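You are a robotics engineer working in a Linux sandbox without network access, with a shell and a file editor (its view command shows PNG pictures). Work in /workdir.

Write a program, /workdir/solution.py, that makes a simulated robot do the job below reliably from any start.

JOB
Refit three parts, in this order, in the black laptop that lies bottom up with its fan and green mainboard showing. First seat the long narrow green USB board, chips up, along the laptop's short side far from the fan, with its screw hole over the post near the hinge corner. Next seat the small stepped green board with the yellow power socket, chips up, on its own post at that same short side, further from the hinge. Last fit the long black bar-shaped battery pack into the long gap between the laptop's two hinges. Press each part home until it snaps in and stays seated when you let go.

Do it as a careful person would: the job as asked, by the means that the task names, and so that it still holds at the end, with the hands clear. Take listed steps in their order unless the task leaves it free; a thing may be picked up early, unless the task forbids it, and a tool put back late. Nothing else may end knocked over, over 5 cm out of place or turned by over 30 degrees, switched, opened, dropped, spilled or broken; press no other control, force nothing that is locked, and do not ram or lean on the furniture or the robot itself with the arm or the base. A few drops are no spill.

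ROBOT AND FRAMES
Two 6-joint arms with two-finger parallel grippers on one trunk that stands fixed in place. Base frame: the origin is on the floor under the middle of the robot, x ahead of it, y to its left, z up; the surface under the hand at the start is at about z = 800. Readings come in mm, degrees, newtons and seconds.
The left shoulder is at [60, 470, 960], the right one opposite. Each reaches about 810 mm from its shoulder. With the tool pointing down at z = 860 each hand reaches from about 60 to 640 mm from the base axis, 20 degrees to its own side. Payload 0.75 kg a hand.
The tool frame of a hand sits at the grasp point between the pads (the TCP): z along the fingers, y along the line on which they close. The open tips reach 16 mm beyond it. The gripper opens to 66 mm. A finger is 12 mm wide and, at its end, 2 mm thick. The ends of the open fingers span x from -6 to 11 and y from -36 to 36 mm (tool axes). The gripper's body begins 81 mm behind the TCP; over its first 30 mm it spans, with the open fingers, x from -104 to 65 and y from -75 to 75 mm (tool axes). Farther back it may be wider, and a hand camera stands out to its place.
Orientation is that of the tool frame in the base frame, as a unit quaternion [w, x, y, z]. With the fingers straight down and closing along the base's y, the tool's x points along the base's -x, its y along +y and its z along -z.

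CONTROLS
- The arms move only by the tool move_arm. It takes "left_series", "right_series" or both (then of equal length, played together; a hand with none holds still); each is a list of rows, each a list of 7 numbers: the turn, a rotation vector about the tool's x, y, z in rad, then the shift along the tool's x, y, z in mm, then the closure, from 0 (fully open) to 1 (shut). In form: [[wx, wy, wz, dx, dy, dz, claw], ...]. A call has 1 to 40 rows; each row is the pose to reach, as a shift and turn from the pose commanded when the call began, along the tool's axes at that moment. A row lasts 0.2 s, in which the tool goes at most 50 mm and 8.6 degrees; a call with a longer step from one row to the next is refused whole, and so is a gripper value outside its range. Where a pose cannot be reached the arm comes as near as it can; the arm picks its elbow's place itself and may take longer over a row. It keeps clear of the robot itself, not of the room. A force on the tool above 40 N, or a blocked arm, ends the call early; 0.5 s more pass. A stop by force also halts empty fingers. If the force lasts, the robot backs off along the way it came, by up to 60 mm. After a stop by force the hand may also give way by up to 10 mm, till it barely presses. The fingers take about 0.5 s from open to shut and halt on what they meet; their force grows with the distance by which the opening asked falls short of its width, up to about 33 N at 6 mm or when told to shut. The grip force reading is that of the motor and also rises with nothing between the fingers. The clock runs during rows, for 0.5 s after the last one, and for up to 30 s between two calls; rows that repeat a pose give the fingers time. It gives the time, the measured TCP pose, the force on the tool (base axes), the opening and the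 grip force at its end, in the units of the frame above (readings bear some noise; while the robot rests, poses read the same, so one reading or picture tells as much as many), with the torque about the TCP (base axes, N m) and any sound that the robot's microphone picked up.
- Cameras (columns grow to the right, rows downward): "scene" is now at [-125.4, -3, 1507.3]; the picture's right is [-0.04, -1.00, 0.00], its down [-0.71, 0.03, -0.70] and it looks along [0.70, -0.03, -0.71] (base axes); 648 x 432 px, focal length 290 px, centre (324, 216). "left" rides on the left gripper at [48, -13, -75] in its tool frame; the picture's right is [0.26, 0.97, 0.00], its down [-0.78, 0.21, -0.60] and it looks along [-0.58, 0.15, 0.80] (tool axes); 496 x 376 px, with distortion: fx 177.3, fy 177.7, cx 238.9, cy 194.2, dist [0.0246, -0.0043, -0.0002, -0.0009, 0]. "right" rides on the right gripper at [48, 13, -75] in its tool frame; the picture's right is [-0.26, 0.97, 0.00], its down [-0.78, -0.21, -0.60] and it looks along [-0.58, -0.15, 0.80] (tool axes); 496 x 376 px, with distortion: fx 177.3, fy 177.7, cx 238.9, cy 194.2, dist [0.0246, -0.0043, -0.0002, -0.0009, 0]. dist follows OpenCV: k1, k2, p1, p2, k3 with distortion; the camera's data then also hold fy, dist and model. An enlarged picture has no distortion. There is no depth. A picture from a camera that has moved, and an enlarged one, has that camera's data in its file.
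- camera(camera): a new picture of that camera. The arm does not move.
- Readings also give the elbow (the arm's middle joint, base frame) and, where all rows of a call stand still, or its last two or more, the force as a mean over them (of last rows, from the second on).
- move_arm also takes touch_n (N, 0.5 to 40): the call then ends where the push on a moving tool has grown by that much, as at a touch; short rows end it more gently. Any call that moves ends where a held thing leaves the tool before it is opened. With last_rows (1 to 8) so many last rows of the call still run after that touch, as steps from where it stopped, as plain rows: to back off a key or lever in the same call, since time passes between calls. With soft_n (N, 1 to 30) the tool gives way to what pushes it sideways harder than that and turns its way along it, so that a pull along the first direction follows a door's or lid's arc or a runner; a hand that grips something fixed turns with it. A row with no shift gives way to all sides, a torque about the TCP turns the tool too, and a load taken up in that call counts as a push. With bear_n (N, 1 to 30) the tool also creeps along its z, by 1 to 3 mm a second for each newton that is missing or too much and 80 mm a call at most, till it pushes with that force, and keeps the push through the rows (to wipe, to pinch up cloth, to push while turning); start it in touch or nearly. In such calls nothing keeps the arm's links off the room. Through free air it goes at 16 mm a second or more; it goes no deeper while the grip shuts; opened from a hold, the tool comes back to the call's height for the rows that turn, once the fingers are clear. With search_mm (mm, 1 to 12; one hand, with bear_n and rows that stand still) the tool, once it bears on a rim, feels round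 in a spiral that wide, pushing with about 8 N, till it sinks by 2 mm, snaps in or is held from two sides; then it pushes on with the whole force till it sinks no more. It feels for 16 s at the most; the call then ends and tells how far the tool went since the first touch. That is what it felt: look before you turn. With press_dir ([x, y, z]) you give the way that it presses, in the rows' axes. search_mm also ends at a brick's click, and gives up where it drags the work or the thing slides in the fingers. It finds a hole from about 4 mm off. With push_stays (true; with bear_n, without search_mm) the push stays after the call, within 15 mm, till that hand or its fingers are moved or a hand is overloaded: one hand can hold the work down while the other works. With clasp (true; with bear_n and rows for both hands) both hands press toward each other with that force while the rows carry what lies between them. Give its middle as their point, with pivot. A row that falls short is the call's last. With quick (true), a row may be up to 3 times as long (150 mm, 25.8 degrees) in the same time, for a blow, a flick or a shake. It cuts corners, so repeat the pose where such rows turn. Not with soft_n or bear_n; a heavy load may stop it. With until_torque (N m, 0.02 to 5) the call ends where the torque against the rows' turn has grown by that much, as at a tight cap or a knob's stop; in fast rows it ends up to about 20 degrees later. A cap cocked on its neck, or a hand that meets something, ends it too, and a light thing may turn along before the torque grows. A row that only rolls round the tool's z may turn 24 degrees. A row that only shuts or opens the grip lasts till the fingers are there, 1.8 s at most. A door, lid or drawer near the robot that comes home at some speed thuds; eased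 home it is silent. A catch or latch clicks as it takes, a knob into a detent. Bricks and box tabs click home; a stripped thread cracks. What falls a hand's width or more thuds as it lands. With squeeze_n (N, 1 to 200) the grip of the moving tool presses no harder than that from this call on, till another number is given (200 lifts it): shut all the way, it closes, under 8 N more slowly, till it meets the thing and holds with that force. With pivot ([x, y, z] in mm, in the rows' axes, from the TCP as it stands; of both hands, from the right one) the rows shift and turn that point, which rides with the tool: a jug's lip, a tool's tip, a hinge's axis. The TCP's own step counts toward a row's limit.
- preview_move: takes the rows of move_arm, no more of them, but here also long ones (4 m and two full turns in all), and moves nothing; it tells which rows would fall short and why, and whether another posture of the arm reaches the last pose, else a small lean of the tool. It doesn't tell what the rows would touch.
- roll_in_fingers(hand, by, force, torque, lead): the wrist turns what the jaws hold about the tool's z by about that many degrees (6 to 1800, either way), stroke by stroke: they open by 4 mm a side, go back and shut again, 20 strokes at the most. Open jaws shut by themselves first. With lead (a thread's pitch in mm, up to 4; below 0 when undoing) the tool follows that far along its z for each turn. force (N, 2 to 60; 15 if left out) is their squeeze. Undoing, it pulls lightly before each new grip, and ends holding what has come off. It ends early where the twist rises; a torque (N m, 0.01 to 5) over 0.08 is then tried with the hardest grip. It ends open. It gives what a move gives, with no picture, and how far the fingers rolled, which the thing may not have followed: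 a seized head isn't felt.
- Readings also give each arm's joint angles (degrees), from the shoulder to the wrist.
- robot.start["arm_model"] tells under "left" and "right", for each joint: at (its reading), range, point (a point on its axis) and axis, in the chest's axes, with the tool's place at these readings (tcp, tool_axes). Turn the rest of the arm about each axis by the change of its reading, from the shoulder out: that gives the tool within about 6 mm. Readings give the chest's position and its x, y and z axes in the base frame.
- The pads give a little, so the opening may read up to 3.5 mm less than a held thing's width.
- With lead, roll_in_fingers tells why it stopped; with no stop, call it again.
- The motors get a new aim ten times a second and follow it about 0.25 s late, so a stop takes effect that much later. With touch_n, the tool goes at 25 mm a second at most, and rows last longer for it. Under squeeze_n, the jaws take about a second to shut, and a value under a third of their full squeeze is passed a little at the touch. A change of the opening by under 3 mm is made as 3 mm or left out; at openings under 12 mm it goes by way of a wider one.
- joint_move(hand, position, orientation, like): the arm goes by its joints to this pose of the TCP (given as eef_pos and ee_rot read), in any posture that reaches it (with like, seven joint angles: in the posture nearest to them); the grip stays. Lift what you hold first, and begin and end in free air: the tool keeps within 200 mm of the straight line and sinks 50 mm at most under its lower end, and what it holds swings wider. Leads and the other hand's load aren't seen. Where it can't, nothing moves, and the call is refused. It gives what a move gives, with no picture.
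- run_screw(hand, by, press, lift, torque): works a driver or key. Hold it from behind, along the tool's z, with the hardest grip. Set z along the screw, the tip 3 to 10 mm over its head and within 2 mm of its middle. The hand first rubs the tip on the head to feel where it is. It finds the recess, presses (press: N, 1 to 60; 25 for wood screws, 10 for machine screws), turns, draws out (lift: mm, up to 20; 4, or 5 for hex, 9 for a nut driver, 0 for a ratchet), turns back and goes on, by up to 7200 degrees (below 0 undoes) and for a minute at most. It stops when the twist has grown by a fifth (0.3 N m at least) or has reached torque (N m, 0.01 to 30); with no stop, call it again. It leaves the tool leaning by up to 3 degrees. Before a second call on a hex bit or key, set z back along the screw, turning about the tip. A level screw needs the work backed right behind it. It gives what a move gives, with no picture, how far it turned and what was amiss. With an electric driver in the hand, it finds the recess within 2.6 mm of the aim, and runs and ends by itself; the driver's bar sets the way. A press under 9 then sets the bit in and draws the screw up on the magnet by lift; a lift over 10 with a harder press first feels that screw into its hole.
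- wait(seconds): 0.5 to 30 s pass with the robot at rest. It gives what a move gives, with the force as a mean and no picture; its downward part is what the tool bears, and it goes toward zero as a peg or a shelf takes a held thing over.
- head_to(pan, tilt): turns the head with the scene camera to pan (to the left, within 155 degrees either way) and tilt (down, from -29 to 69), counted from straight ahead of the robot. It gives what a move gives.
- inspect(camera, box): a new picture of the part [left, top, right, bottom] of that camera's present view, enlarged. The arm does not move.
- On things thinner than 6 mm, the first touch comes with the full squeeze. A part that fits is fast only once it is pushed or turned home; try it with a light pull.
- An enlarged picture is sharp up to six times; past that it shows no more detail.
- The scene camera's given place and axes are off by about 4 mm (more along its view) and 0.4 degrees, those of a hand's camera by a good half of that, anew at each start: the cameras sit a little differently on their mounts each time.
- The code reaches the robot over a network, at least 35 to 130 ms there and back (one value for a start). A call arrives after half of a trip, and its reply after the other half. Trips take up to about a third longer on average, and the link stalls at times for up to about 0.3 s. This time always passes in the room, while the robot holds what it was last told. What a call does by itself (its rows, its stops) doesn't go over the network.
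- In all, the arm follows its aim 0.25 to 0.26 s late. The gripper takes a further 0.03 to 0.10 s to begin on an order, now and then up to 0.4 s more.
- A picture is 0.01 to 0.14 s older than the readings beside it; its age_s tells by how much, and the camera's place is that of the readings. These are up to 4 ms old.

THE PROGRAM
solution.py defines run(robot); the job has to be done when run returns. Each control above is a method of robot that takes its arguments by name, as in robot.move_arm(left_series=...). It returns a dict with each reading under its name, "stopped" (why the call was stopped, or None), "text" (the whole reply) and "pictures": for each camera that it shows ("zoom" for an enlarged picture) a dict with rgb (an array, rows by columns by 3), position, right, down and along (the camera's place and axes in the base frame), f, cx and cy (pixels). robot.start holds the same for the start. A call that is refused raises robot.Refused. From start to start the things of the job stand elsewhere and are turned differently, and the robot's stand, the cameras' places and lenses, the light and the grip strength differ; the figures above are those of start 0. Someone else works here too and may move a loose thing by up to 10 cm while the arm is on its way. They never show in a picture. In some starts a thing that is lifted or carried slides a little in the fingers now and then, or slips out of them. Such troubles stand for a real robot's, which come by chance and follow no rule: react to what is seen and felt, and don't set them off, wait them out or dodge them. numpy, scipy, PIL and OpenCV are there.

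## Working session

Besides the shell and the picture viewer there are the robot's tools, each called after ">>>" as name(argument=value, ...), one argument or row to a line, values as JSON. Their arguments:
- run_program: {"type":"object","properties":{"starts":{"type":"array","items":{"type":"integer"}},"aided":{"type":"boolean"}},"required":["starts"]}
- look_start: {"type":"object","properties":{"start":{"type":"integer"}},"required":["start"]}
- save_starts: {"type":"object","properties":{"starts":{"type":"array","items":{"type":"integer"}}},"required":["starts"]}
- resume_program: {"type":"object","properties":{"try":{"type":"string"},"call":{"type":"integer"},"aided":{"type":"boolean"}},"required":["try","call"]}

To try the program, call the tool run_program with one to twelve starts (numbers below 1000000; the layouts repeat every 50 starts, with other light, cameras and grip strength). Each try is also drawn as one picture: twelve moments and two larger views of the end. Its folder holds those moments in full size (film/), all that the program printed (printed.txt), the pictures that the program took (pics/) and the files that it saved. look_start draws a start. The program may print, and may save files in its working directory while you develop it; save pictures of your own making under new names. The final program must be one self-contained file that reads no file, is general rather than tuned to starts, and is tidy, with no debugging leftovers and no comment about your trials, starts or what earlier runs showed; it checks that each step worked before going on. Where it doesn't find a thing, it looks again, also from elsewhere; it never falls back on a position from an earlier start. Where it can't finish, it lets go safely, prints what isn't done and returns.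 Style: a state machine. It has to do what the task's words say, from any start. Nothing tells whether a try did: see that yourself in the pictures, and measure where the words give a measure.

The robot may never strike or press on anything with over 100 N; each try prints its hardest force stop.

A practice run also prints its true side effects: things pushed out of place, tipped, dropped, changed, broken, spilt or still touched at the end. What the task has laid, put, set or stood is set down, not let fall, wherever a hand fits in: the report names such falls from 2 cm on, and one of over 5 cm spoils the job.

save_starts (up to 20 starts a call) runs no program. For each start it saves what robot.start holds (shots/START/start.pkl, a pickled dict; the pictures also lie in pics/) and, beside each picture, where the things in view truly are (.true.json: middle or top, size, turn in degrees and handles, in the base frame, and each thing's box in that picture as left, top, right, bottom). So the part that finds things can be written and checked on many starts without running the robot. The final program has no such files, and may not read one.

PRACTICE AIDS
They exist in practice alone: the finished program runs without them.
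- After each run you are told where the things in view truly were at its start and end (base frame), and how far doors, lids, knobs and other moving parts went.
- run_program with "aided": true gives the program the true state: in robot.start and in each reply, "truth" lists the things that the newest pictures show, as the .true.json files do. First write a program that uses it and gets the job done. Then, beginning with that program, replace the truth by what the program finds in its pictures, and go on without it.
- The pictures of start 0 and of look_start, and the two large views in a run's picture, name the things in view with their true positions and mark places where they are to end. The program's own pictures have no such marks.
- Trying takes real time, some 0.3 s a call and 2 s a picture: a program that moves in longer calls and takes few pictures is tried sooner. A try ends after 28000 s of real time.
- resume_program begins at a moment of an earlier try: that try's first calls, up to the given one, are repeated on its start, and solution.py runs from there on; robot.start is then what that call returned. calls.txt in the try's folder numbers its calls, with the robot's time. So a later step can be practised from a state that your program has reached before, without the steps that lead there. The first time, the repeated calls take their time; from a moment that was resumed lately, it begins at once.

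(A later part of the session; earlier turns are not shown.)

>>> run_program(
  starts=[30,31,32,33,34,35,36,37,38,39],
)

```text
start 30: the program ran to its end; ended at 482 s after 297 calls; force stops 0; side effects: none; picture: runs/066_start30/film.png
truly, at the start (base frame, mm): opened laptop middle [528.0, 172.0, 814.0], turned -82.0 degrees; laptop battery pack middle [333.0, 200.0, 809.0], turned -90.0 degrees; cooling fan middle [480.0, 278.0, 814.0], turned to -0.0 degrees (shut 0.0, open 360.0); laptop lid middle [536.0, 173.0, 803.0], turned to -0.0 degrees (shut 0.0, open 135.0); usb board middle [460.0, -99.0, 803.0], turned -90.0 degrees; black aerial lead middle [541.0, 74.0, 811.0]; grey aerial lead middle [547.0, 72.0, 811.0]; clock battery middle [558.0, 341.0, 819.0], turned -82.0 degrees; power jack board middle [578.0, -92.0, 803.0], turned -90.0 degrees
truly, at the end (base frame, mm): opened laptop middle [528.0, 172.0, 814.0], turned -82.0 degrees; cooling fan middle [480.0, 278.0, 814.0], turned to 0.0 degrees (shut 0.0, open 360.0); clock battery middle [558.0, 341.0, 819.0], turned -82.0 degrees; laptop battery pack middle [333.0, 200.0, 809.0], turned -90.0 degrees; laptop lid middle [536.0, 173.0, 803.0], turned to -0.0 degrees (shut 0.0, open 135.0); black aerial plug middle [542.0, 127.0, 811.0], turned -58.0 degrees; wireless card middle [662.0, -248.0, 801.0], turned -78.0 degrees; grey aerial plug middle [550.0, 125.0, 811.0], turned -51.0 degrees; black aerial lead middle [541.0, 74.0, 811.0]; grey aerial lead middle [547.0, 72.0, 811.0]; usb board middle [494.0, 15.0, 815.0], turned -82.0 degrees; red tester screwdriver middle [800.0, -338.0, 811.0], turned -123.0 degrees; power jack board middle [569.0, -1.0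, 812.0], turned -59.0 degrees
truly, parts that move: cooling fan turns from 0 (shut) to 360 (open) degrees: -0 at the start, -0 to -0 on the way, 0 at the end; laptop lid turns from 0 (shut) to 135 (open) degrees: -0 at the start, -0 to -0 on the way, -0 at the end; right top drawer slides from 0 (shut) to 340 (open) mm: 0 at the start, 0 to 0 on the way, 0 at the end
carry: the right arm was stopped: stopped in row 7 (right hand): the held thing left the tool; the commanded pose is now the measured one
carry: the right arm was stopped: stopped in row 8 (right hand): the held thing left the tool; the commanded pose is now the measured one
the power socket board lies loose, 24 mm from its seat
the power socket board lies loose, 24 mm from its seat
the power socket board lies loose, 24 mm from its seat
the power socket board lies loose, 24 mm from its seat
the power socket board lies loose, 24 mm from its seat
the power socket board lies loose, 24 mm from its seat
the power socket board lies loose, 24 mm from its seat
the power socket board lies loose, 24 mm from its seat
the power socket board lies loose, 24 mm from its seat
Not done: power socket board, battery pack

start 31: the program ran to its end; ended at 247 s after 198 calls; force stops 0; side effects: none; picture: runs/066_start31/film.png
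truly, at the start (base frame, mm): opened laptop middle [567.0, 103.0, 814.0], turned -86.0 degrees; usb board middle [510.0, -199.0, 803.0], turned -90.0 degrees; power jack board middle [629.0, -192.0, 803.0], turned -90.0 degrees; nylon spudger middle [657.0, 620.0, 802.0], turned -89.0 degrees; wireless card middle [712.0, -348.0, 801.0], turned -78.0 degrees; dust brush middle [685.0, 625.0, 808.0], turned -86.0 degrees; left top drawer middle [519.0, 602.0, 635.0], slid to 0.0 (shut 0.0, open 360.0); laptop battery pack middle [383.0, 100.0, 809.0], turned -90.0 degrees; microfibre cloth middle [698.0, 823.0, 803.0], its own corners [[621.0, 898.0, 803.0], [624.0, 750.0, 803.0], [772.0, 750.0, 803.0], [769.0, 898.0, 803.0]], 100% lying open; laptop lid middle [575.0, 104.0, 803.0], turned to -0.0 degrees (shut 0.0, open 135.0)
truly, at the end (base frame, mm): opened laptop middle [566.0, 104.0, 814.0], turned -86.0 degrees; cooling fan middle [526.0, 213.0, 814.0], turned to 0.0 degrees (shut 0.0, open 360.0); wireless card middle [712.0, -348.0, 801.0], turned -78.0 degrees; usb board middle [521.0, -51.0, 815.0], turned -86.0 degrees; laptop battery pack middle [466.0, 97.0, 816.0], turned -86.0 degrees; power jack board middle [599.0, -48.0, 814.0], turned -85.0 degrees; laptop lid middle [574.0, 104.0, 803.0], turned to -0.0 degrees (shut 0.0, open 135.0); nylon spudger middle [657.0, 620.0, 802.0], turned -89.0 degrees; dust brush middle [685.0, 625.0, 808.0], turned -86.0 degrees
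truly, parts that move: left top drawer slides from 0 (shut) to 360 (open) mm: 0 at the start, 0 to 0 on the way, 0 at the end; laptop lid turns from 0 (shut) to 135 (open) degrees: -0 at the start, -0 to -0 on the way, -0 at the end; cooling fan turns from 0 (shut) to 360 (open) degrees: -0 at the start, -0 to -0 on the way, 0 at the end; right top drawer slides from 0 (shut) to 340 (open) mm: 0 at the start, 0 to 0 on the way, 0 at the end
All three parts are seated.

start 32: the program ran to its end; ended at 229 s after 182 calls; force stops 0; side effects: none; picture: runs/066_start32/film.png
truly, at the start (base frame, mm): opened laptop middle [501.0, 135.0, 814.0], turned -93.0 degrees; laptop battery pack middle [333.0, 150.0, 809.0], turned -90.0 degrees; laptop lid middle [510.0, 134.0, 803.0], turned to -0.0 degrees (shut 0.0, open 135.0); cooling fan middle [474.0, 248.0, 814.0], turned to -0.0 degrees (shut 0.0, open 360.0); clock battery middle [561.0, 296.0, 819.0], turned -93.0 degrees; usb board middle [460.0, -149.0, 803.0], turned -90.0 degrees; power jack board middle [578.0, -142.0, 803.0], turned -90.0 degrees
truly, at the end (base frame, mm): opened laptop middle [501.0, 135.0, 814.0], turned -93.0 degrees; cooling fan middle [473.0, 248.0, 814.0], turned to -0.0 degrees (shut 0.0, open 360.0); clock battery middle [561.0, 296.0, 819.0], turned -93.0 degrees; wireless card middle [662.0, -298.0, 801.0], turned -78.0 degrees; laptop battery pack middle [401.0, 140.0, 816.0], turned -93.0 degrees; laptop lid middle [509.0, 134.0, 803.0], turned to -0.0 degrees (shut 0.0, open 135.0); usb board middle [439.0, -14.0, 815.0], turned -93.0 degrees; power jack board middle [517.0, -20.0, 814.0], turned -88.0 degrees; nylon spudger middle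 [607.0, 669.0, 802.0], turned -89.0 degrees; red tester screwdriver middle [800.0, -388.0, 811.0], turned -123.0 degrees; dust brush middle [635.0, 675.0, 808.0], turned -86.0 degrees
truly, parts that move: laptop lid turns from 0 (shut) to 135 (open) degrees: -0 at the start, -0 to -0 on the way, -0 at the end; cooling fan turns from 0 (shut) to 360 (open) degrees: -0 at the start, -0 to -0 on the way, -0 at the end; right top drawer slides from 0 (shut) to 340 (open) mm: 0 at the start, 0 to 0 on the way, 0 at the end
All three parts are seated.

start 33: the program ran to its end; ended at 1184 s after 575 calls; force stops 0; side effects: jack board tipped; picture: runs/066_start33/film.png
truly, at the start (base frame, mm): opened laptop middle [474.0, 159.0, 814.0], turned -106.0 degrees; laptop battery pack middle [283.0, 200.0, 809.0], turned -90.0 degrees; black aerial lead middle [446.0, 64.0, 811.0]; grey aerial lead middle [451.0, 60.0, 811.0]; laptop lid middle [482.0, 157.0, 803.0], turned to -0.0 degrees (shut 0.0, open 135.0); cooling fan middle [474.0, 275.0, 814.0], turned to -0.0 degrees (shut 0.0, open 360.0); usb board middle [410.0, -99.0, 803.0], turned -90.0 degrees; clock battery middle [570.0, 302.0, 819.0], turned -106.0 degrees; power jack board middle [528.0, -92.0, 803.0], turned -90.0 degrees
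truly, at the end (base frame, mm): opened laptop middle [474.0, 159.0, 814.0], turned -106.0 degrees; cooling fan middle [474.0, 275.0, 814.0], turned to -0.0 degrees (shut 0.0, open 360.0); clock battery middle [570.0, 302.0, 819.0], turned -106.0 degrees; wireless card middle [612.0, -248.0, 801.0], turned -78.0 degrees; laptop lid middle [482.0, 157.0, 803.0], turned to -0.0 degrees (shut 0.0, open 135.0); laptop battery pack middle [283.0, 200.0, 809.0], turned -90.0 degrees; black aerial plug middle [469.0, 112.0, 811.0], turned -82.0 degrees; grey aerial plug middle [475.0, 107.0, 811.0], turned -75.0 degrees; power jack board middle [520.0, -66.0, 803.0], turned -174.0 degrees; red tester screwdriver middle [750.0, -338.0, 811.0], turned -123.0 degrees; black aerial lead middle [446.0, 64.0, 811.0]; grey aerial lead middle [451.0, 60.0, 811.0]; usb board middle [379.0, 29.0, 815.0], turned -106.0 degrees; nylon spudger middle [557.0, 719.0, 802.0], turned -89.0 degrees; bottom cover middle [794.0, 531.0, 843.0], turned -165.0 degrees
truly, parts that move: laptop lid turns from 0 (shut) to 135 (open) degrees: -0 at the start, -0 to -0 on the way, -0 at the end; cooling fan turns from 0 (shut) to 360 (open) degrees: -0 at the start, -0 to -0 on the way, -0 at the end; right top drawer slides from 0 (shut) to 340 (open) mm: 0 at the start, 0 to 0 on the way, 0 at the end
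carry: the right arm was stopped: stopped in row 7 (right hand): the held thing left the tool; the commanded pose is now the measured one
carry: the right arm was stopped: stopped in row 6 (right hand): the held thing left the tool; the commanded pose is now the measured one
seek: the power socket board is not in sight
seek: the power socket board is not in sight
seek: the power socket board is not in sight
seek: the power socket board is not in sight
seek: the power socket board is not in sight
seek: the power socket board is not in sight
seek: the power socket board is not in sight
seek: the power socket board is not in sight
seek: the power socket board is not in sight
Not done: power socket board, battery pack

start 34: the program ran to its end; ended at 226 s after 194 calls; force stops 0; side effects: none; picture: runs/066_start34/film.png
truly, at the start (base frame, mm): opened laptop middle [518.0, 33.0, 814.0], turned -85.0 degrees; laptop battery pack middle [333.0, 100.0, 809.0], turned -90.0 degrees; cooling fan middle [476.0, 141.0, 814.0], turned to -0.0 degrees (shut 0.0, open 360.0); laptop lid middle [526.0, 34.0, 803.0], turned to -0.0 degrees (shut 0.0, open 135.0); clock battery middle [556.0, 200.0, 819.0], turned -85.0 degrees; usb board middle [460.0, -199.0, 803.0], turned -90.0 degrees; power jack board middle [578.0, -192.0, 803.0], turned -90.0 degrees
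truly, at the end (base frame, mm): opened laptop middle [518.0, 33.0, 814.0], turned -85.0 degrees; usb board middle [475.0, -122.0, 815.0], turned -84.0 degrees; clock battery middle [556.0, 201.0, 819.0], turned -85.0 degrees; power jack board middle [554.0, -118.0, 814.0], turned -85.0 degrees; wireless card middle [662.0, -348.0, 801.0], turned -78.0 degrees; cooling fan middle [476.0, 141.0, 814.0], turned to -0.0 degrees (shut 0.0, open 360.0); nylon spudger middle [607.0, 619.0, 802.0], turned -89.0 degrees; dust brush middle [635.0, 625.0, 808.0], turned -86.0 degrees; laptop battery pack middle [418.0, 25.0, 816.0], turned -85.0 degrees; laptop lid middle [526.0, 34.0, 803.0], turned to -0.0 degrees (shut 0.0, open 135.0); red tester screwdriver middle [800.0, -438.0, 811.0], turned -123.0 degrees
truly, parts that move: cooling fan turns from 0 (shut) to 360 (open) degrees: -0 at the start, -0 to -0 on the way, -0 at the end; laptop lid turns from 0 (shut) to 135 (open) degrees: -0 at the start, -0 to -0 on the way, -0 at the end; right top drawer slides from 0 (shut) to 340 (open) mm: 0 at the start, 0 to 0 on the way, 0 at the end
All three parts are seated.

start 35: the program ran to its end; ended at 243 s after 194 calls; force stops 0; side effects: none; picture: runs/066_start35/film.png
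truly, at the start (base frame, mm): opened laptop middle [535.0, 168.0, 814.0], turned -71.0 degrees; usb board middle [460.0, -99.0, 803.0], turned -90.0 degrees; power jack board middle [578.0, -92.0, 803.0], turned -90.0 degrees; laptop battery pack middle [333.0, 200.0, 809.0], turned -90.0 degrees; cooling fan middle [468.0, 263.0, 814.0], turned to -0.0 degrees (shut 0.0, open 360.0); clock battery middle [531.0, 340.0, 819.0], turned -71.0 degrees; laptop lid middle [543.0, 171.0, 803.0], turned to -0.0 degrees (shut 0.0, open 135.0); wireless card middle [662.0, -248.0, 801.0], turned -78.0 degrees
truly, at the end (base frame, mm): opened laptop middle [534.0, 168.0, 814.0], turned -71.0 degrees; clock battery middle [530.0, 340.0, 819.0], turned -71.0 degrees; cooling fan middle [467.0, 263.0, 814.0], turned to 0.0 degrees (shut 0.0, open 360.0); laptop battery pack middle [439.0, 136.0, 816.0], turned -71.0 degrees; wireless card middle [662.0, -248.0, 801.0], turned -78.0 degrees; laptop lid middle [542.0, 171.0, 803.0], turned to -0.0 degrees (shut 0.0, open 135.0); red tester screwdriver middle [800.0, -338.0, 811.0], turned -123.0 degrees; usb board middle [531.0, 7.0, 815.0], turned -71.0 degrees
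truly, parts that move: cooling fan turns from 0 (shut) to 360 (open) degrees: -0 at the start, -0 to -0 on the way, 0 at the end; laptop lid turns from 0 (shut) to 135 (open) degrees: -0 at the start, -0 to -0 on the way, -0 at the end; right top drawer slides from 0 (shut) to 340 (open) mm: 0 at the start, 0 to 0 on the way, 0 at the end
All three parts are seated.

start 36: the program ran to its end; ended at 331 s after 270 calls; force stops 0; side effects: none; picture: runs/066_start36/film.png
truly, at the start (base frame, mm): opened laptop middle [560.0, 172.0, 814.0], turned -91.0 degrees; usb board middle [510.0, -149.0, 803.0], turned -90.0 degrees; laptop battery pack middle [383.0, 150.0, 809.0], turned -90.0 degrees; power jack board middle [629.0, -142.0, 803.0], turned -90.0 degrees; black aerial lead middle [558.0, 73.0, 811.0]; grey aerial lead middle [563.0, 71.0, 811.0]; cooling fan middle [529.0, 284.0, 814.0], turned to -0.0 degrees (shut 0.0, open 360.0); laptop lid middle [569.0, 172.0, 803.0], turned to -0.0 degrees (shut 0.0, open 135.0); wireless card middle [712.0, -298.0, 801.0], turned -78.0 degrees; clock battery middle [615.0, 335.0, 819.0], turned -91.0 degrees
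truly, at the end (base frame, mm): opened laptop middle [560.0, 172.0, 814.0], turned -91.0 degrees; cooling fan middle [529.0, 285.0, 814.0], turned to 0.0 degrees (shut 0.0, open 360.0); clock battery middle [615.0, 335.0, 819.0], turned -91.0 degrees; laptop battery pack middle [459.0, 175.0, 816.0], turned -91.0 degrees; laptop lid middle [568.0, 172.0, 803.0], turned to -0.0 degrees (shut 0.0, open 135.0); wireless card middle [712.0, -298.0, 801.0], turned -78.0 degrees; black aerial lead middle [558.0, 73.0, 811.0]; grey aerial lead middle [563.0, 71.0, 811.0]; nylon spudger middle [657.0, 670.0, 802.0], turned -89.0 degrees; usb board middle [501.0, 22.0, 815.0], turned -91.0 degrees; power jack board middle [580.0, 18.0, 814.0], turned -90.0 degrees; dust brush middle [685.0, 675.0, 808.0], turned -86.0 degrees
truly, parts that move: cooling fan turns from 0 (shut) to 360 (open) degrees: -0 at the start, -0 to -0 on the way, 0 at the end; laptop lid turns from 0 (shut) to 135 (open) degrees: -0 at the start, -0 to -0 on the way, -0 at the end; right top drawer slides from 0 (shut) to 340 (open) mm: 0 at the start, 0 to 0 on the way, 0 at the end
All three parts are seated.

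start 37: the program ran to its end; ended at 227 s after 183 calls; force stops 0; side effects: none; picture: runs/066_start37/film.png
truly, at the start (base frame, mm): opened laptop middle [572.0, 109.0, 814.0], turned -86.0 degrees; usb board middle [510.0, -149.0, 803.0], turned -90.0 degrees; nylon spudger middle [657.0, 669.0, 802.0], turned -89.0 degrees; laptop battery pack middle [383.0, 150.0, 809.0], turned -90.0 degrees; power jack board middle [628.0, -142.0, 803.0], turned -90.0 degrees; dust brush middle [685.0, 675.0, 808.0], turned -86.0 degrees; grey aerial lead middle [585.0, 8.0, 811.0]; left top drawer middle [520.0, 651.0, 635.0], slid to 0.0 (shut 0.0, open 360.0)
truly, at the end (base frame, mm): opened laptop middle [572.0, 109.0, 814.0], turned -86.0 degrees; cooling fan middle [531.0, 218.0, 814.0], turned to -0.0 degrees (shut 0.0, open 360.0); laptop battery pack middle [472.0, 102.0, 816.0], turned -85.0 degrees; usb board middle [528.0, -46.0, 815.0], turned -86.0 degrees; wireless card middle [712.0, -298.0, 801.0], turned -78.0 degrees; laptop lid middle [580.0, 110.0, 803.0], turned to -0.0 degrees (shut 0.0, open 135.0); power jack board middle [606.0, -43.0, 814.0], turned -85.0 degrees
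truly, parts that move: left top drawer slides from 0 (shut) to 360 (open) mm: 0 at the start, 0 to 0 on the way, 0 at the end; cooling fan turns from 0 (shut) to 360 (open) degrees: -0 at the start, -0 to -0 on the way, -0 at the end; laptop lid turns from 0 (shut) to 135 (open) degrees: -0 at the start, -0 to -0 on the way, -0 at the end; right top drawer slides from 0 (shut) to 340 (open) mm: 0 at the start, 0 to 0 on the way, 0 at the end
All three parts are seated.

start 38: the program ran to its end; ended at 218 s after 182 calls; force stops 0; side effects: none; picture: runs/066_start38/film.png
truly, at the start (base frame, mm): opened laptop middle [563.0, 99.0, 814.0], turned -86.0 degrees; laptop battery pack middle [383.0, 150.0, 809.0], turned -90.0 degrees; cooling fan middle [523.0, 208.0, 814.0], turned to -0.0 degrees (shut 0.0, open 360.0); laptop lid middle [571.0, 100.0, 803.0], turned to -0.0 degrees (shut 0.0, open 135.0); usb board middle [510.0, -149.0, 803.0], turned -90.0 degrees; clock battery middle [605.0, 266.0, 819.0], turned -86.0 degrees
truly, at the end (base frame, mm): opened laptop middle [563.0, 99.0, 814.0], turned -87.0 degrees; cooling fan middle [523.0, 208.0, 814.0], turned to 0.0 degrees (shut 0.0, open 360.0); clock battery middle [605.0, 266.0, 819.0], turned -87.0 degrees; usb board middle [517.0, -55.0, 815.0], turned -86.0 degrees; laptop battery pack middle [463.0, 93.0, 816.0], turned -87.0 degrees; wireless card middle [712.0, -298.0, 801.0], turned -78.0 degrees; power jack board middle [596.0, -53.0, 814.0], turned -83.0 degrees; laptop lid middle [571.0, 100.0, 803.0], turned to -0.0 degrees (shut 0.0, open 135.0); nylon spudger middle [657.0, 670.0, 802.0], turned -89.0 degrees
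truly, parts that move: cooling fan turns from 0 (shut) to 360 (open) degrees: -0 at the start, -0 to -0 on the way, 0 at the end; laptop lid turns from 0 (shut) to 135 (open) degrees: -0 at the start, -0 to -0 on the way, -0 at the end; right top drawer slides from 0 (shut) to 340 (open) mm: 0 at the start, 0 to 0 on the way, 0 at the end
All three parts are seated.

start 39: the program ran to its end; ended at 331 s after 257 calls; force stops 0; side effects: none; picture: runs/066_start39/film.png
truly, at the start (base frame, mm): opened laptop middle [497.0, 111.0, 814.0], turned -65.0 degrees; laptop battery pack middle [283.0, 150.0, 809.0], turned -90.0 degrees; cooling fan middle [420.0, 198.0, 814.0], turned to -0.0 degrees (shut 0.0, open 360.0); usb board middle [410.0, -149.0, 803.0], turned -90.0 degrees; clock battery middle [475.0, 281.0, 819.0], turned -65.0 degrees; laptop lid middle [505.0, 114.0, 803.0], turned to -0.0 degrees (shut 0.0, open 135.0); power jack board middle [528.0, -142.0, 803.0], turned -90.0 degrees; wireless card middle [612.0, -298.0, 801.0], turned -78.0 degrees
truly, at the end (base frame, mm): opened laptop middle [497.0, 111.0, 814.0], turned -65.0 degrees; clock battery middle [475.0, 282.0, 819.0], turned -65.0 degrees; wireless card middle [612.0, -298.0, 801.0], turned -78.0 degrees; cooling fan middle [420.0, 198.0, 814.0], turned to 0.0 degrees (shut 0.0, open 360.0); usb board middle [511.0, -49.0, 815.0], turned -65.0 degrees; laptop lid middle [504.0, 115.0, 803.0], turned to -0.0 degrees (shut 0.0, open 135.0); red tester screwdriver middle [750.0, -388.0, 811.0], turned -123.0 degrees; laptop battery pack middle [406.0, 69.0, 816.0], turned -65.0 degrees; nylon spudger middle [557.0, 669.0, 802.0], turned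 -89.0 degrees; power jack board middle [582.0, -18.0, 814.0], turned -73.0 degrees; dust brush middle [585.0, 675.0, 808.0], turned -86.0 degrees; bottom cover middle [794.0, 481.0, 843.0], turned -165.0 degrees; old laptop middle [781.0, 529.0, 823.0], turned -85.0 degrees
truly, parts that move: cooling fan turns from 0 (shut) to 360 (open) degrees: -0 at the start, -0 to -0 on the way, 0 at the end; laptop lid turns from 0 (shut) to 135 (open) degrees: -0 at the start, -0 to -0 on the way, -0 at the end; right top drawer slides from 0 (shut) to 340 (open) mm: 0 at the start, 0 to 0 on the way, 0 at the end
carry: the right arm was stopped: stopped in row 7 (right hand): the held thing left the tool; the commanded pose is now the measured one
carry: the right arm was stopped: stopped in row 6 (right hand): the held thing left the tool; the commanded pose is now the measured one
All three parts are seated.
```

View /workdir/runs/066_start30/film.png

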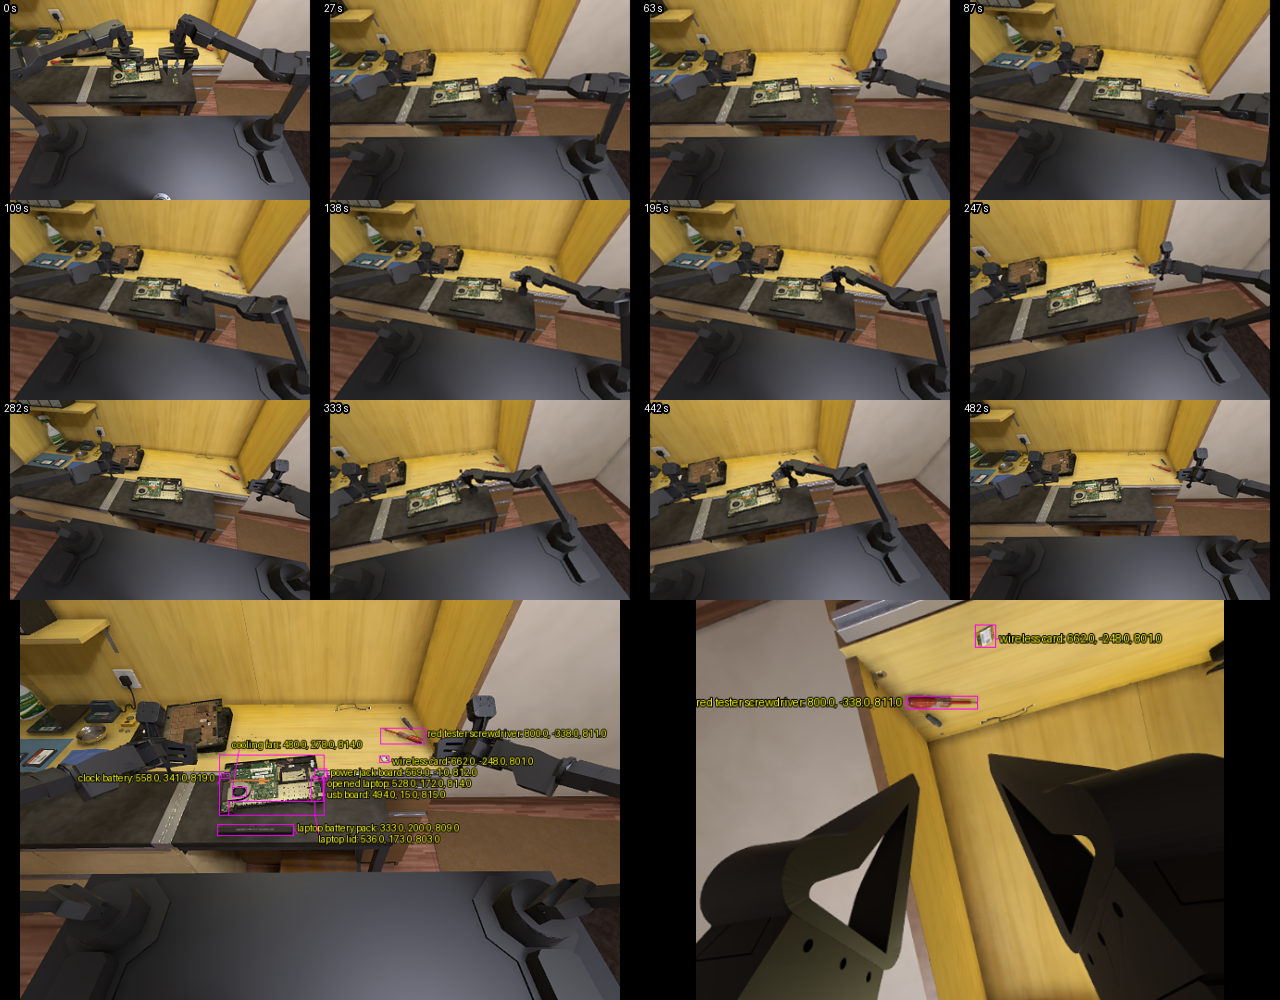

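View /workdir/runs/066_start33/film.png

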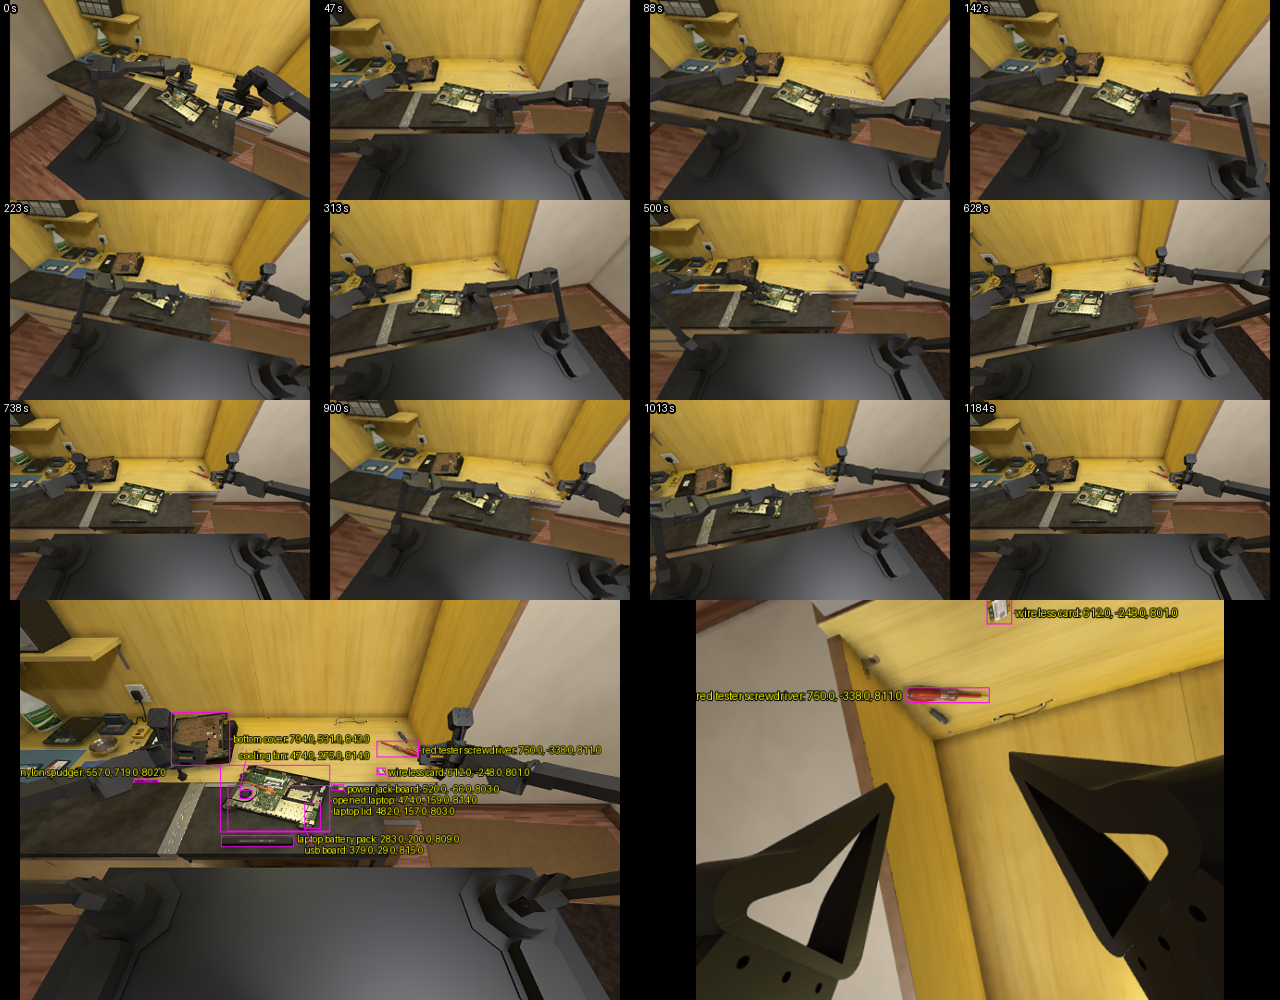

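```bash
cd /workdir && ls runs/066_start30/pics | tr '\n' ' ' | cut -c1-3000; echo; cut -c1-160 runs/066_start30/calls.txt | sed -n '85,200p'
```

```text
000_left.json 000_left.png 000_right.json 000_right.png 000_scene.json 000_scene.png 002_zoom.json 002_zoom.png 005_zoom.json 005_zoom.png 007_scene.json 007_scene.png 008_zoom.json 008_zoom.png 009_zoom.json 009_zoom.png 010_zoom.json 010_zoom.png 011_zoom.json 011_zoom.png 012_zoom.json 012_zoom.png 013_zoom.json 013_zoom.png 014_zoom.json 014_zoom.png 015_zoom.json 015_zoom.png 016_zoom.json 016_zoom.png 018_zoom.json 018_zoom.png 019_zoom.json 019_zoom.png 020_zoom.json 020_zoom.png 025_zoom.json 025_zoom.png 028_zoom.json 028_zoom.png 035_zoom.json 035_zoom.png 038_zoom.json 038_zoom.png 041_zoom.json 041_zoom.png 043_zoom.json 043_zoom.png 045_zoom.json 045_zoom.png 056_scene.json 056_scene.png 057_zoom.json 057_zoom.png 058_zoom.json 058_zoom.png 059_zoom.json 059_zoom.png 060_zoom.json 060_zoom.png 061_zoom.json 061_zoom.png 062_zoom.json 062_zoom.png 063_zoom.json 063_zoom.png 064_zoom.json 064_zoom.png 069_zoom.json 069_zoom.png 072_zoom.json 072_zoom.png 075_zoom.json 075_zoom.png 077_zoom.json 077_zoom.png 080_zoom.json 080_zoom.png 082_zoom.json 082_zoom.png 084_zoom.json 084_zoom.png 087_zoom.json 087_zoom.png 090_zoom.json 090_zoom.png 093_zoom.json 093_zoom.png 096_zoom.json 096_zoom.png 098_zoom.json 098_zoom.png 101_zoom.json 101_zoom.png 106_zoom.json 106_zoom.png 107_zoom.json 107_zoom.png 110_zoom.json 110_zoom.png 111_zoom.json 111_zoom.png 128_zoom.json 128_zoom.png 129_zoom.json 129_zoom.png 135_zoom.json 135_zoom.png 137_zoom.json 137_zoom.png 141_zoom.json 141_zoom.png 145_zoom.json 145_zoom.png 147_zoom.json 147_zoom.png 149_zoom.json 149_zoom.png 152_zoom.json 152_zoom.png 154_zoom.json 154_zoom.png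 156_zoom.json 156_zoom.png 158_zoom.json 158_zoom.png 169_scene.json 169_scene.png 170_zoom.json 170_zoom.png 171_zoom.json 171_zoom.png 172_zoom.json 172_zoom.png 173_zoom.json 173_zoom.png 174_zoom.json 174_zoom.png 175_zoom.json 175_zoom.png 180_zoom.json 180_zoom.png 182_zoom.json 182_zoom.png 183_zoom.json 183_zoom.png 188_scene.json 188_scene.png 189_zoom.json 189_zoom.png 190_zoom.json 190_zoom.png 191_zoom.json 191_zoom.png 192_zoom.json 192_zoom.png 193_zoom.json 193_zoom.png 194_zoom.json 194_zoom.png 199_zoom.json 199_zoom.png 201_zoom.json 201_zoom.png 202_zoom.json 202_zoom.png 207_scene.json 207_scene.png 208_zoom.json 208_zoom.png 209_zoom.json 209_zoom.png 210_zoom.json 210_zoom.png 211_zoom.json 211_zoom.png 212_zoom.json 212_zoom.png 213_zoom.json 213_zoom.png 218_zoom.json 218_zoom.png 220_zoom.json 220_zoom.png 221_zoom.json 221_zoom.png 226_scene.json 226_scene.png 227_zoom.json 227_zoom.png 228_zoom.json 228_zoom.png 229_zoom.json 229_zoom.png 230_zoom.json 230_zoom.png 231_zoom.json 231_zoom.png 232_zoom.json 232_zoom.png 237_zoom.json 237_zoom.png 239_zoom.json 239_zoom.png 240_zoom.json 240_zoom.png 245_scene.json 245_scene.png 246_zoom.json 246_zoom.png 247_zoom.json 247_zoom.png 248_zoom.json 248_zoom.png 249_zoom.json 249_zoom.png 250_zoom.json 250_zoom.png 251_zoom.json 251_zoom.png 256_zoom.jso

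85 103.1 s move_arm
86 103.2 s inspect
87 105.0 s move_arm
88 107.0 s move_arm
89 109.0 s move_arm
90 109.1 s inspect
91 109.2 s inspect
92 111.8 s move_arm
93 113.0 s move_arm
94 113.1 s inspect
95 113.2 s inspect
96 116.6 s move_arm
97 118.0 s move_arm
98 119.3 s move_arm
99 120.5 s move_arm
100 121.7 s move_arm
101 122.9 s move_arm
102 124.1 s move_arm
103 125.3 s move_arm
104 126.7 s move_arm
105 128.1 s move_arm
106 129.5 s move_arm
107 131.5 s move_arm
108 133.5 s move_arm
109 133.6 s inspect
110 133.7 s inspect
111 135.3 s move_arm
112 138.1 s move_arm
113 139.9 s move_arm
114 141.9 s move_arm
115 142.0 s inspect
116 144.8 s move_arm
117 144.9 s inspect
118 146.7 s move_arm
119 147.9 s move_arm
120 148.0 s inspect
121 149.2 s move_arm
122 150.4 s move_arm
123 151.6 s move_arm
124 151.7 s inspect
125 152.9 s move_arm
126 153.0 s inspect
127 154.3 s move_arm
128 154.4 s inspect
129 155.6 s move_arm
130 155.7 s inspect
131 156.9 s move_arm
132 157.0 s inspect
133 158.2 s move_arm
134 158.3 s inspect
135 160.9 s move_arm
136 161.0 s inspect
137 163.1 s move_arm
138 166.3 s move_arm
139 168.2 s move_arm
140 170.2 s move_arm
141 172.0 s move_arm
142 173.6 s move_arm
143 180.2 s move_arm
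144 181.3 s head_to
145 181.3 s camera
146 181.4 s inspect
147 183.4 s inspect
148 183.5 s inspect
149 183.8 s inspect
150 184.0 s inspect
151 184.2 s inspect
152 194.7 s move_arm
153 196.2 s move_arm
154 198.6 s move_arm
155 198.7 s inspect
156 201.0 s move_arm
157 201.1 s inspect
158 201.3 s inspect
159 205.4 s move_arm
160 213.3 s move_arm
161 214.6 s head_to
162 214.7 s camera
163 214.8 s inspect
164 216.6 s inspect
165 216.8 s inspect
166 217.1 s inspect
167 217.4 s inspect
168 217.6 s inspect
169 228.0 s move_arm
170 229.4 s move_arm
171 232.0 s move_arm
172 232.1 s inspect
173 234.4 s move_arm
174 234.5 s inspect
175 234.8 s inspect
176 239.1 s move_arm
177 246.9 s move_arm
178 248.1 s head_to
179 248.2 s camera
180 248.3 s inspect
181 250.1 s inspect
182 250.2 s inspect
183 250.4 s inspect
184 250.7 s inspect
185 250.9 s inspect
186 261.9 s move_arm
187 263.3 s move_arm
188 265.5 s move_arm
189 265.6 s inspect
190 268.0 s move_arm
191 268.1 s inspect
192 268.3 s inspect
193 272.5 s move_arm
194 280.3 s move_arm
195 281.6 s head_to
196 281.6 s camera
197 281.8 s inspect
198 283.9 s inspect
199 284.0 s inspect
200 284.3 s inspect
```

```bash
cd /workdir && cat dev/mont.py; ls dev; ls runs/066_start33/pics | grep png | tr '\n' ' ' | cut -c1-1800; python3 dev/mont.py 3 1 runs/066_start30/pics/{158,175,180,182,183,199}_zoom.png
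```

```text
import sys
from PIL import Image, ImageDraw
def mont(files,out,cols=2,scale=1.0):
    ims=[Image.open(f).convert('RGB') if isinstance(f,str) else Image.fromarray(f) for f in files]
    ims=[i.resize((int(i.width*scale),int(i.height*scale)),Image.LANCZOS) for i in ims]
    w=max(i.width for i in ims);h=max(i.height for i in ims)
    W=Image.new('RGB',(w*cols,h*((len(ims)+cols-1)//cols)))
    for k,i in enumerate(ims):
        W.paste(i,((k%cols)*w,(k//cols)*h))
        if isinstance(files[k],str): ImageDraw.Draw(W).text(((k%cols)*w+3,(k//cols)*h+3),'/'.join(files[k].split('/')[-3:]),fill=(255,0,255))
    W.save(out)
if __name__=='__main__':
    mont(sys.argv[3:],'/workdir/pics/m.png',int(sys.argv[1]),float(sys.argv[2]))
ba.pkl
ba.py
batposes.pkl
conv.py
crop.py
ends.py
eval.py
fitmodel.py
kin.py
lib0.py
lib1.py
m.pkl
mont.py
plot.py
reach.py
recon.py
sfm.py
shapes.py
shapes0.py
shapes1.pkl
sw_470.pkl
sw_555.pkl
sw_bat.pkl
sw_bay.pkl
sw_right.pkl
t1.py
t10.py
t11.py
t12.py
t13.py
t14.py
t15.py
t16.py
t17.py
t18.py
t19.py
t2.py
t20.py
t3.py
t4.py
t5.py
t6.py
t7.py
t8.py
t9.py
vis.py
wrong.py
yawtrack.py
000_left.png 000_right.png 000_scene.png 002_zoom.png 005_zoom.png 007_scene.png 008_zoom.png 009_zoom.png 010_zoom.png 011_zoom.png 012_zoom.png 013_zoom.png 014_zoom.png 015_zoom.png 016_zoom.png 018_zoom.png 019_zoom.png 020_zoom.png 025_zoom.png 028_zoom.png 031_zoom.png 033_zoom.png 036_zoom.png 038_zoom.png 040_zoom.png 042_zoom.png 053_scene.png 054_zoom.png 055_zoom.png 056_zoom.png 057_zoom.png 058_zoom.png 059_zoom.png 060_zoom.png 061_zoom.png 066_zoom.png 069_zoom.png 072_zoom.png 077_zoom.png 079_zoom.png 081_zoom.png 083_zoom.png 086_zoom.png 089_zoom.png 092_zoom.png 094_zoom.png 096_zoom.png 101_zoom.png 102_zoom.png 106_zoom.png 107_zoom.png 121_zoom.png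 122_zoom.png 128_zoom.png 131_zoom.png 135_zoom.png 137_zoom.png 139_zoom.png 142_zoom.png 144_zoom.png 146_zoom.png 157_scene.png 158_zoom.png 159_zoom.png 160_zoom.png 161_zoom.png 162_zoom.png 163_zoom.png 164_zoom.png 165_zoom.png 167_zoom.png 168_zoom.png 169_zoom.png 170_zoom.png 171_zoom.png 172_zoom.png 177_zoom.png 178_zoom.png 179_zoom.png 180_zoom.png 186_zoom.png 187_zoom.png 188_zoom.png 189_zoom.png 196_zoom.png 197_zoom.png 198_zoom.png 199_zoom.png 205_zoom.png 206_zoom.png 207_zoom.png 208_zoom.png 213_scene.png 214_zoom.png 215_zoom.png 216_zoom.png 217_zoom.png 218_zoom.png 219_zoom.png 220_zoom.png 221_zoom.png 222_zoom.png 223_zoom.png 224_zoom.png 226_zoom.png 227_zoom.png 228_zoom.png 233_zoom.png 234_zoom.png 235_zoom.png 236_zoom.png 242_zoom.png 243_zoom.png 244_zoom.png 245_zoom.png 251_zoom.png 252_zoom.png 253_zoom.png 254_zoom.png 260_zoom.png 261_zoom.png 262_zoom.png 263_zoom.png 267_scene.png 268_zoom.png 269_zoom.png 270_zoom.png 271_zoom.png 272_zoom.png 273_zoom.png 274_zoom.png 275_zoom.png 276_zoom.png 277_zoom.png 278_zoom.png 279_zoom.png 280_zoom.png 281_zoom.png
```

View /workdir/pics/m.png

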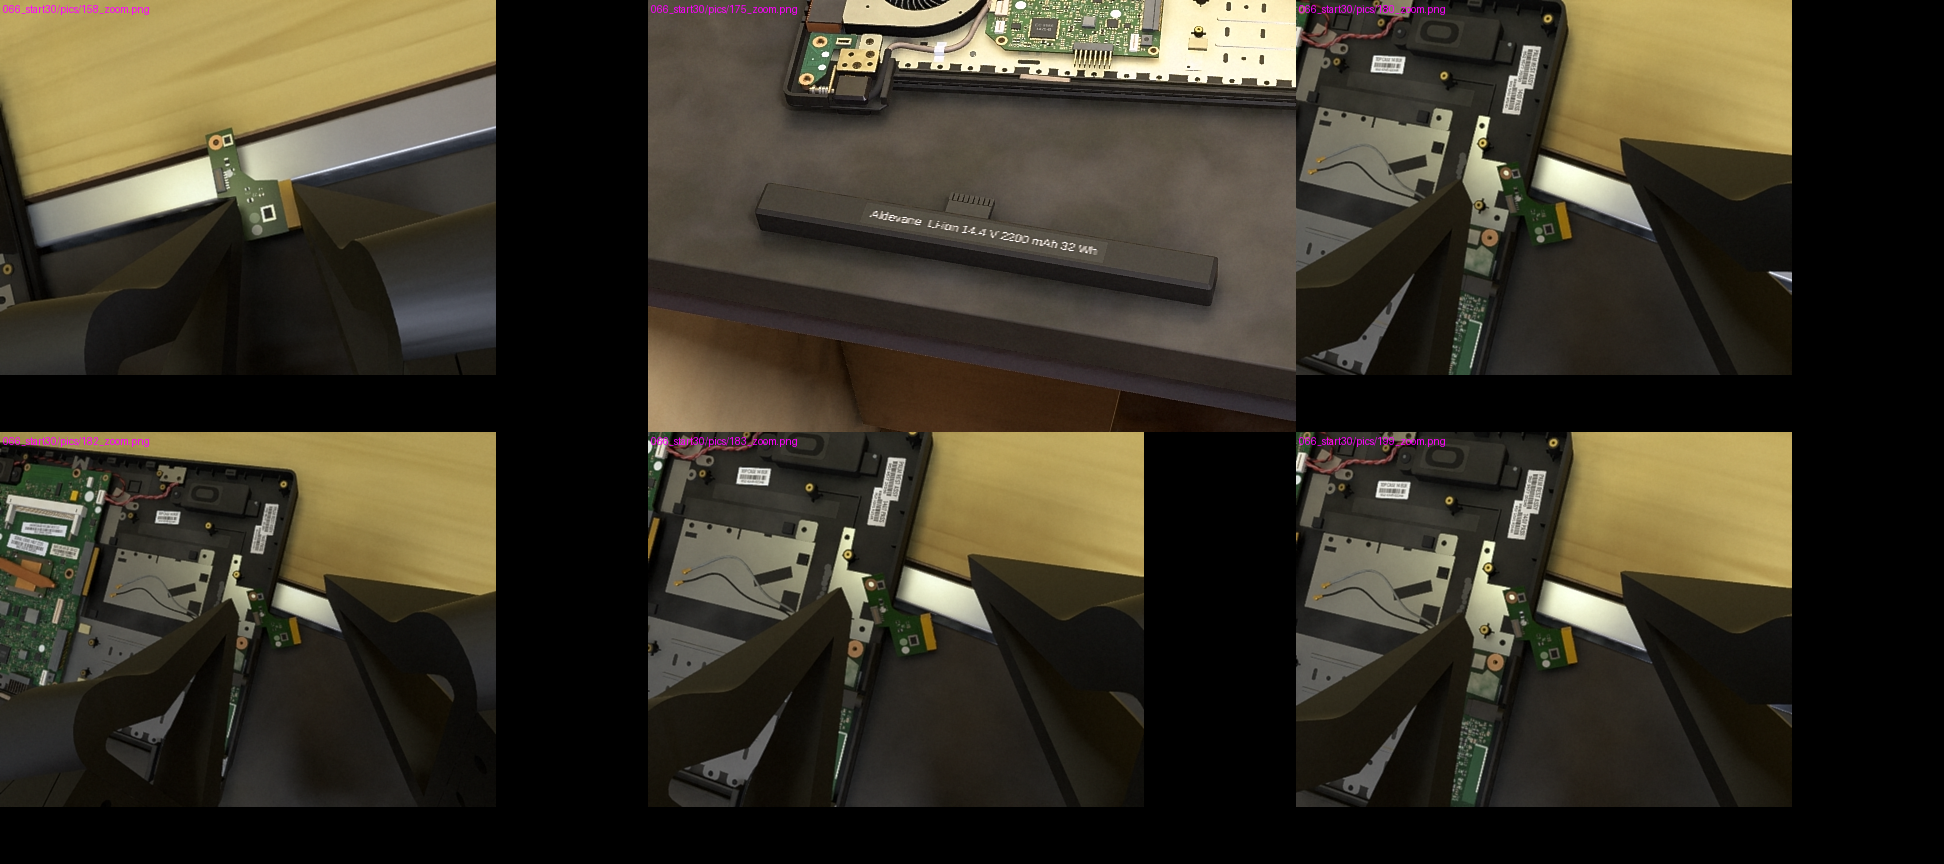

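```bash
cd /workdir && python3 dev/mont.py 3 1 runs/066_start33/pics/{146,160,177,178,179,180}_zoom.png
```

```text
(no output)
```

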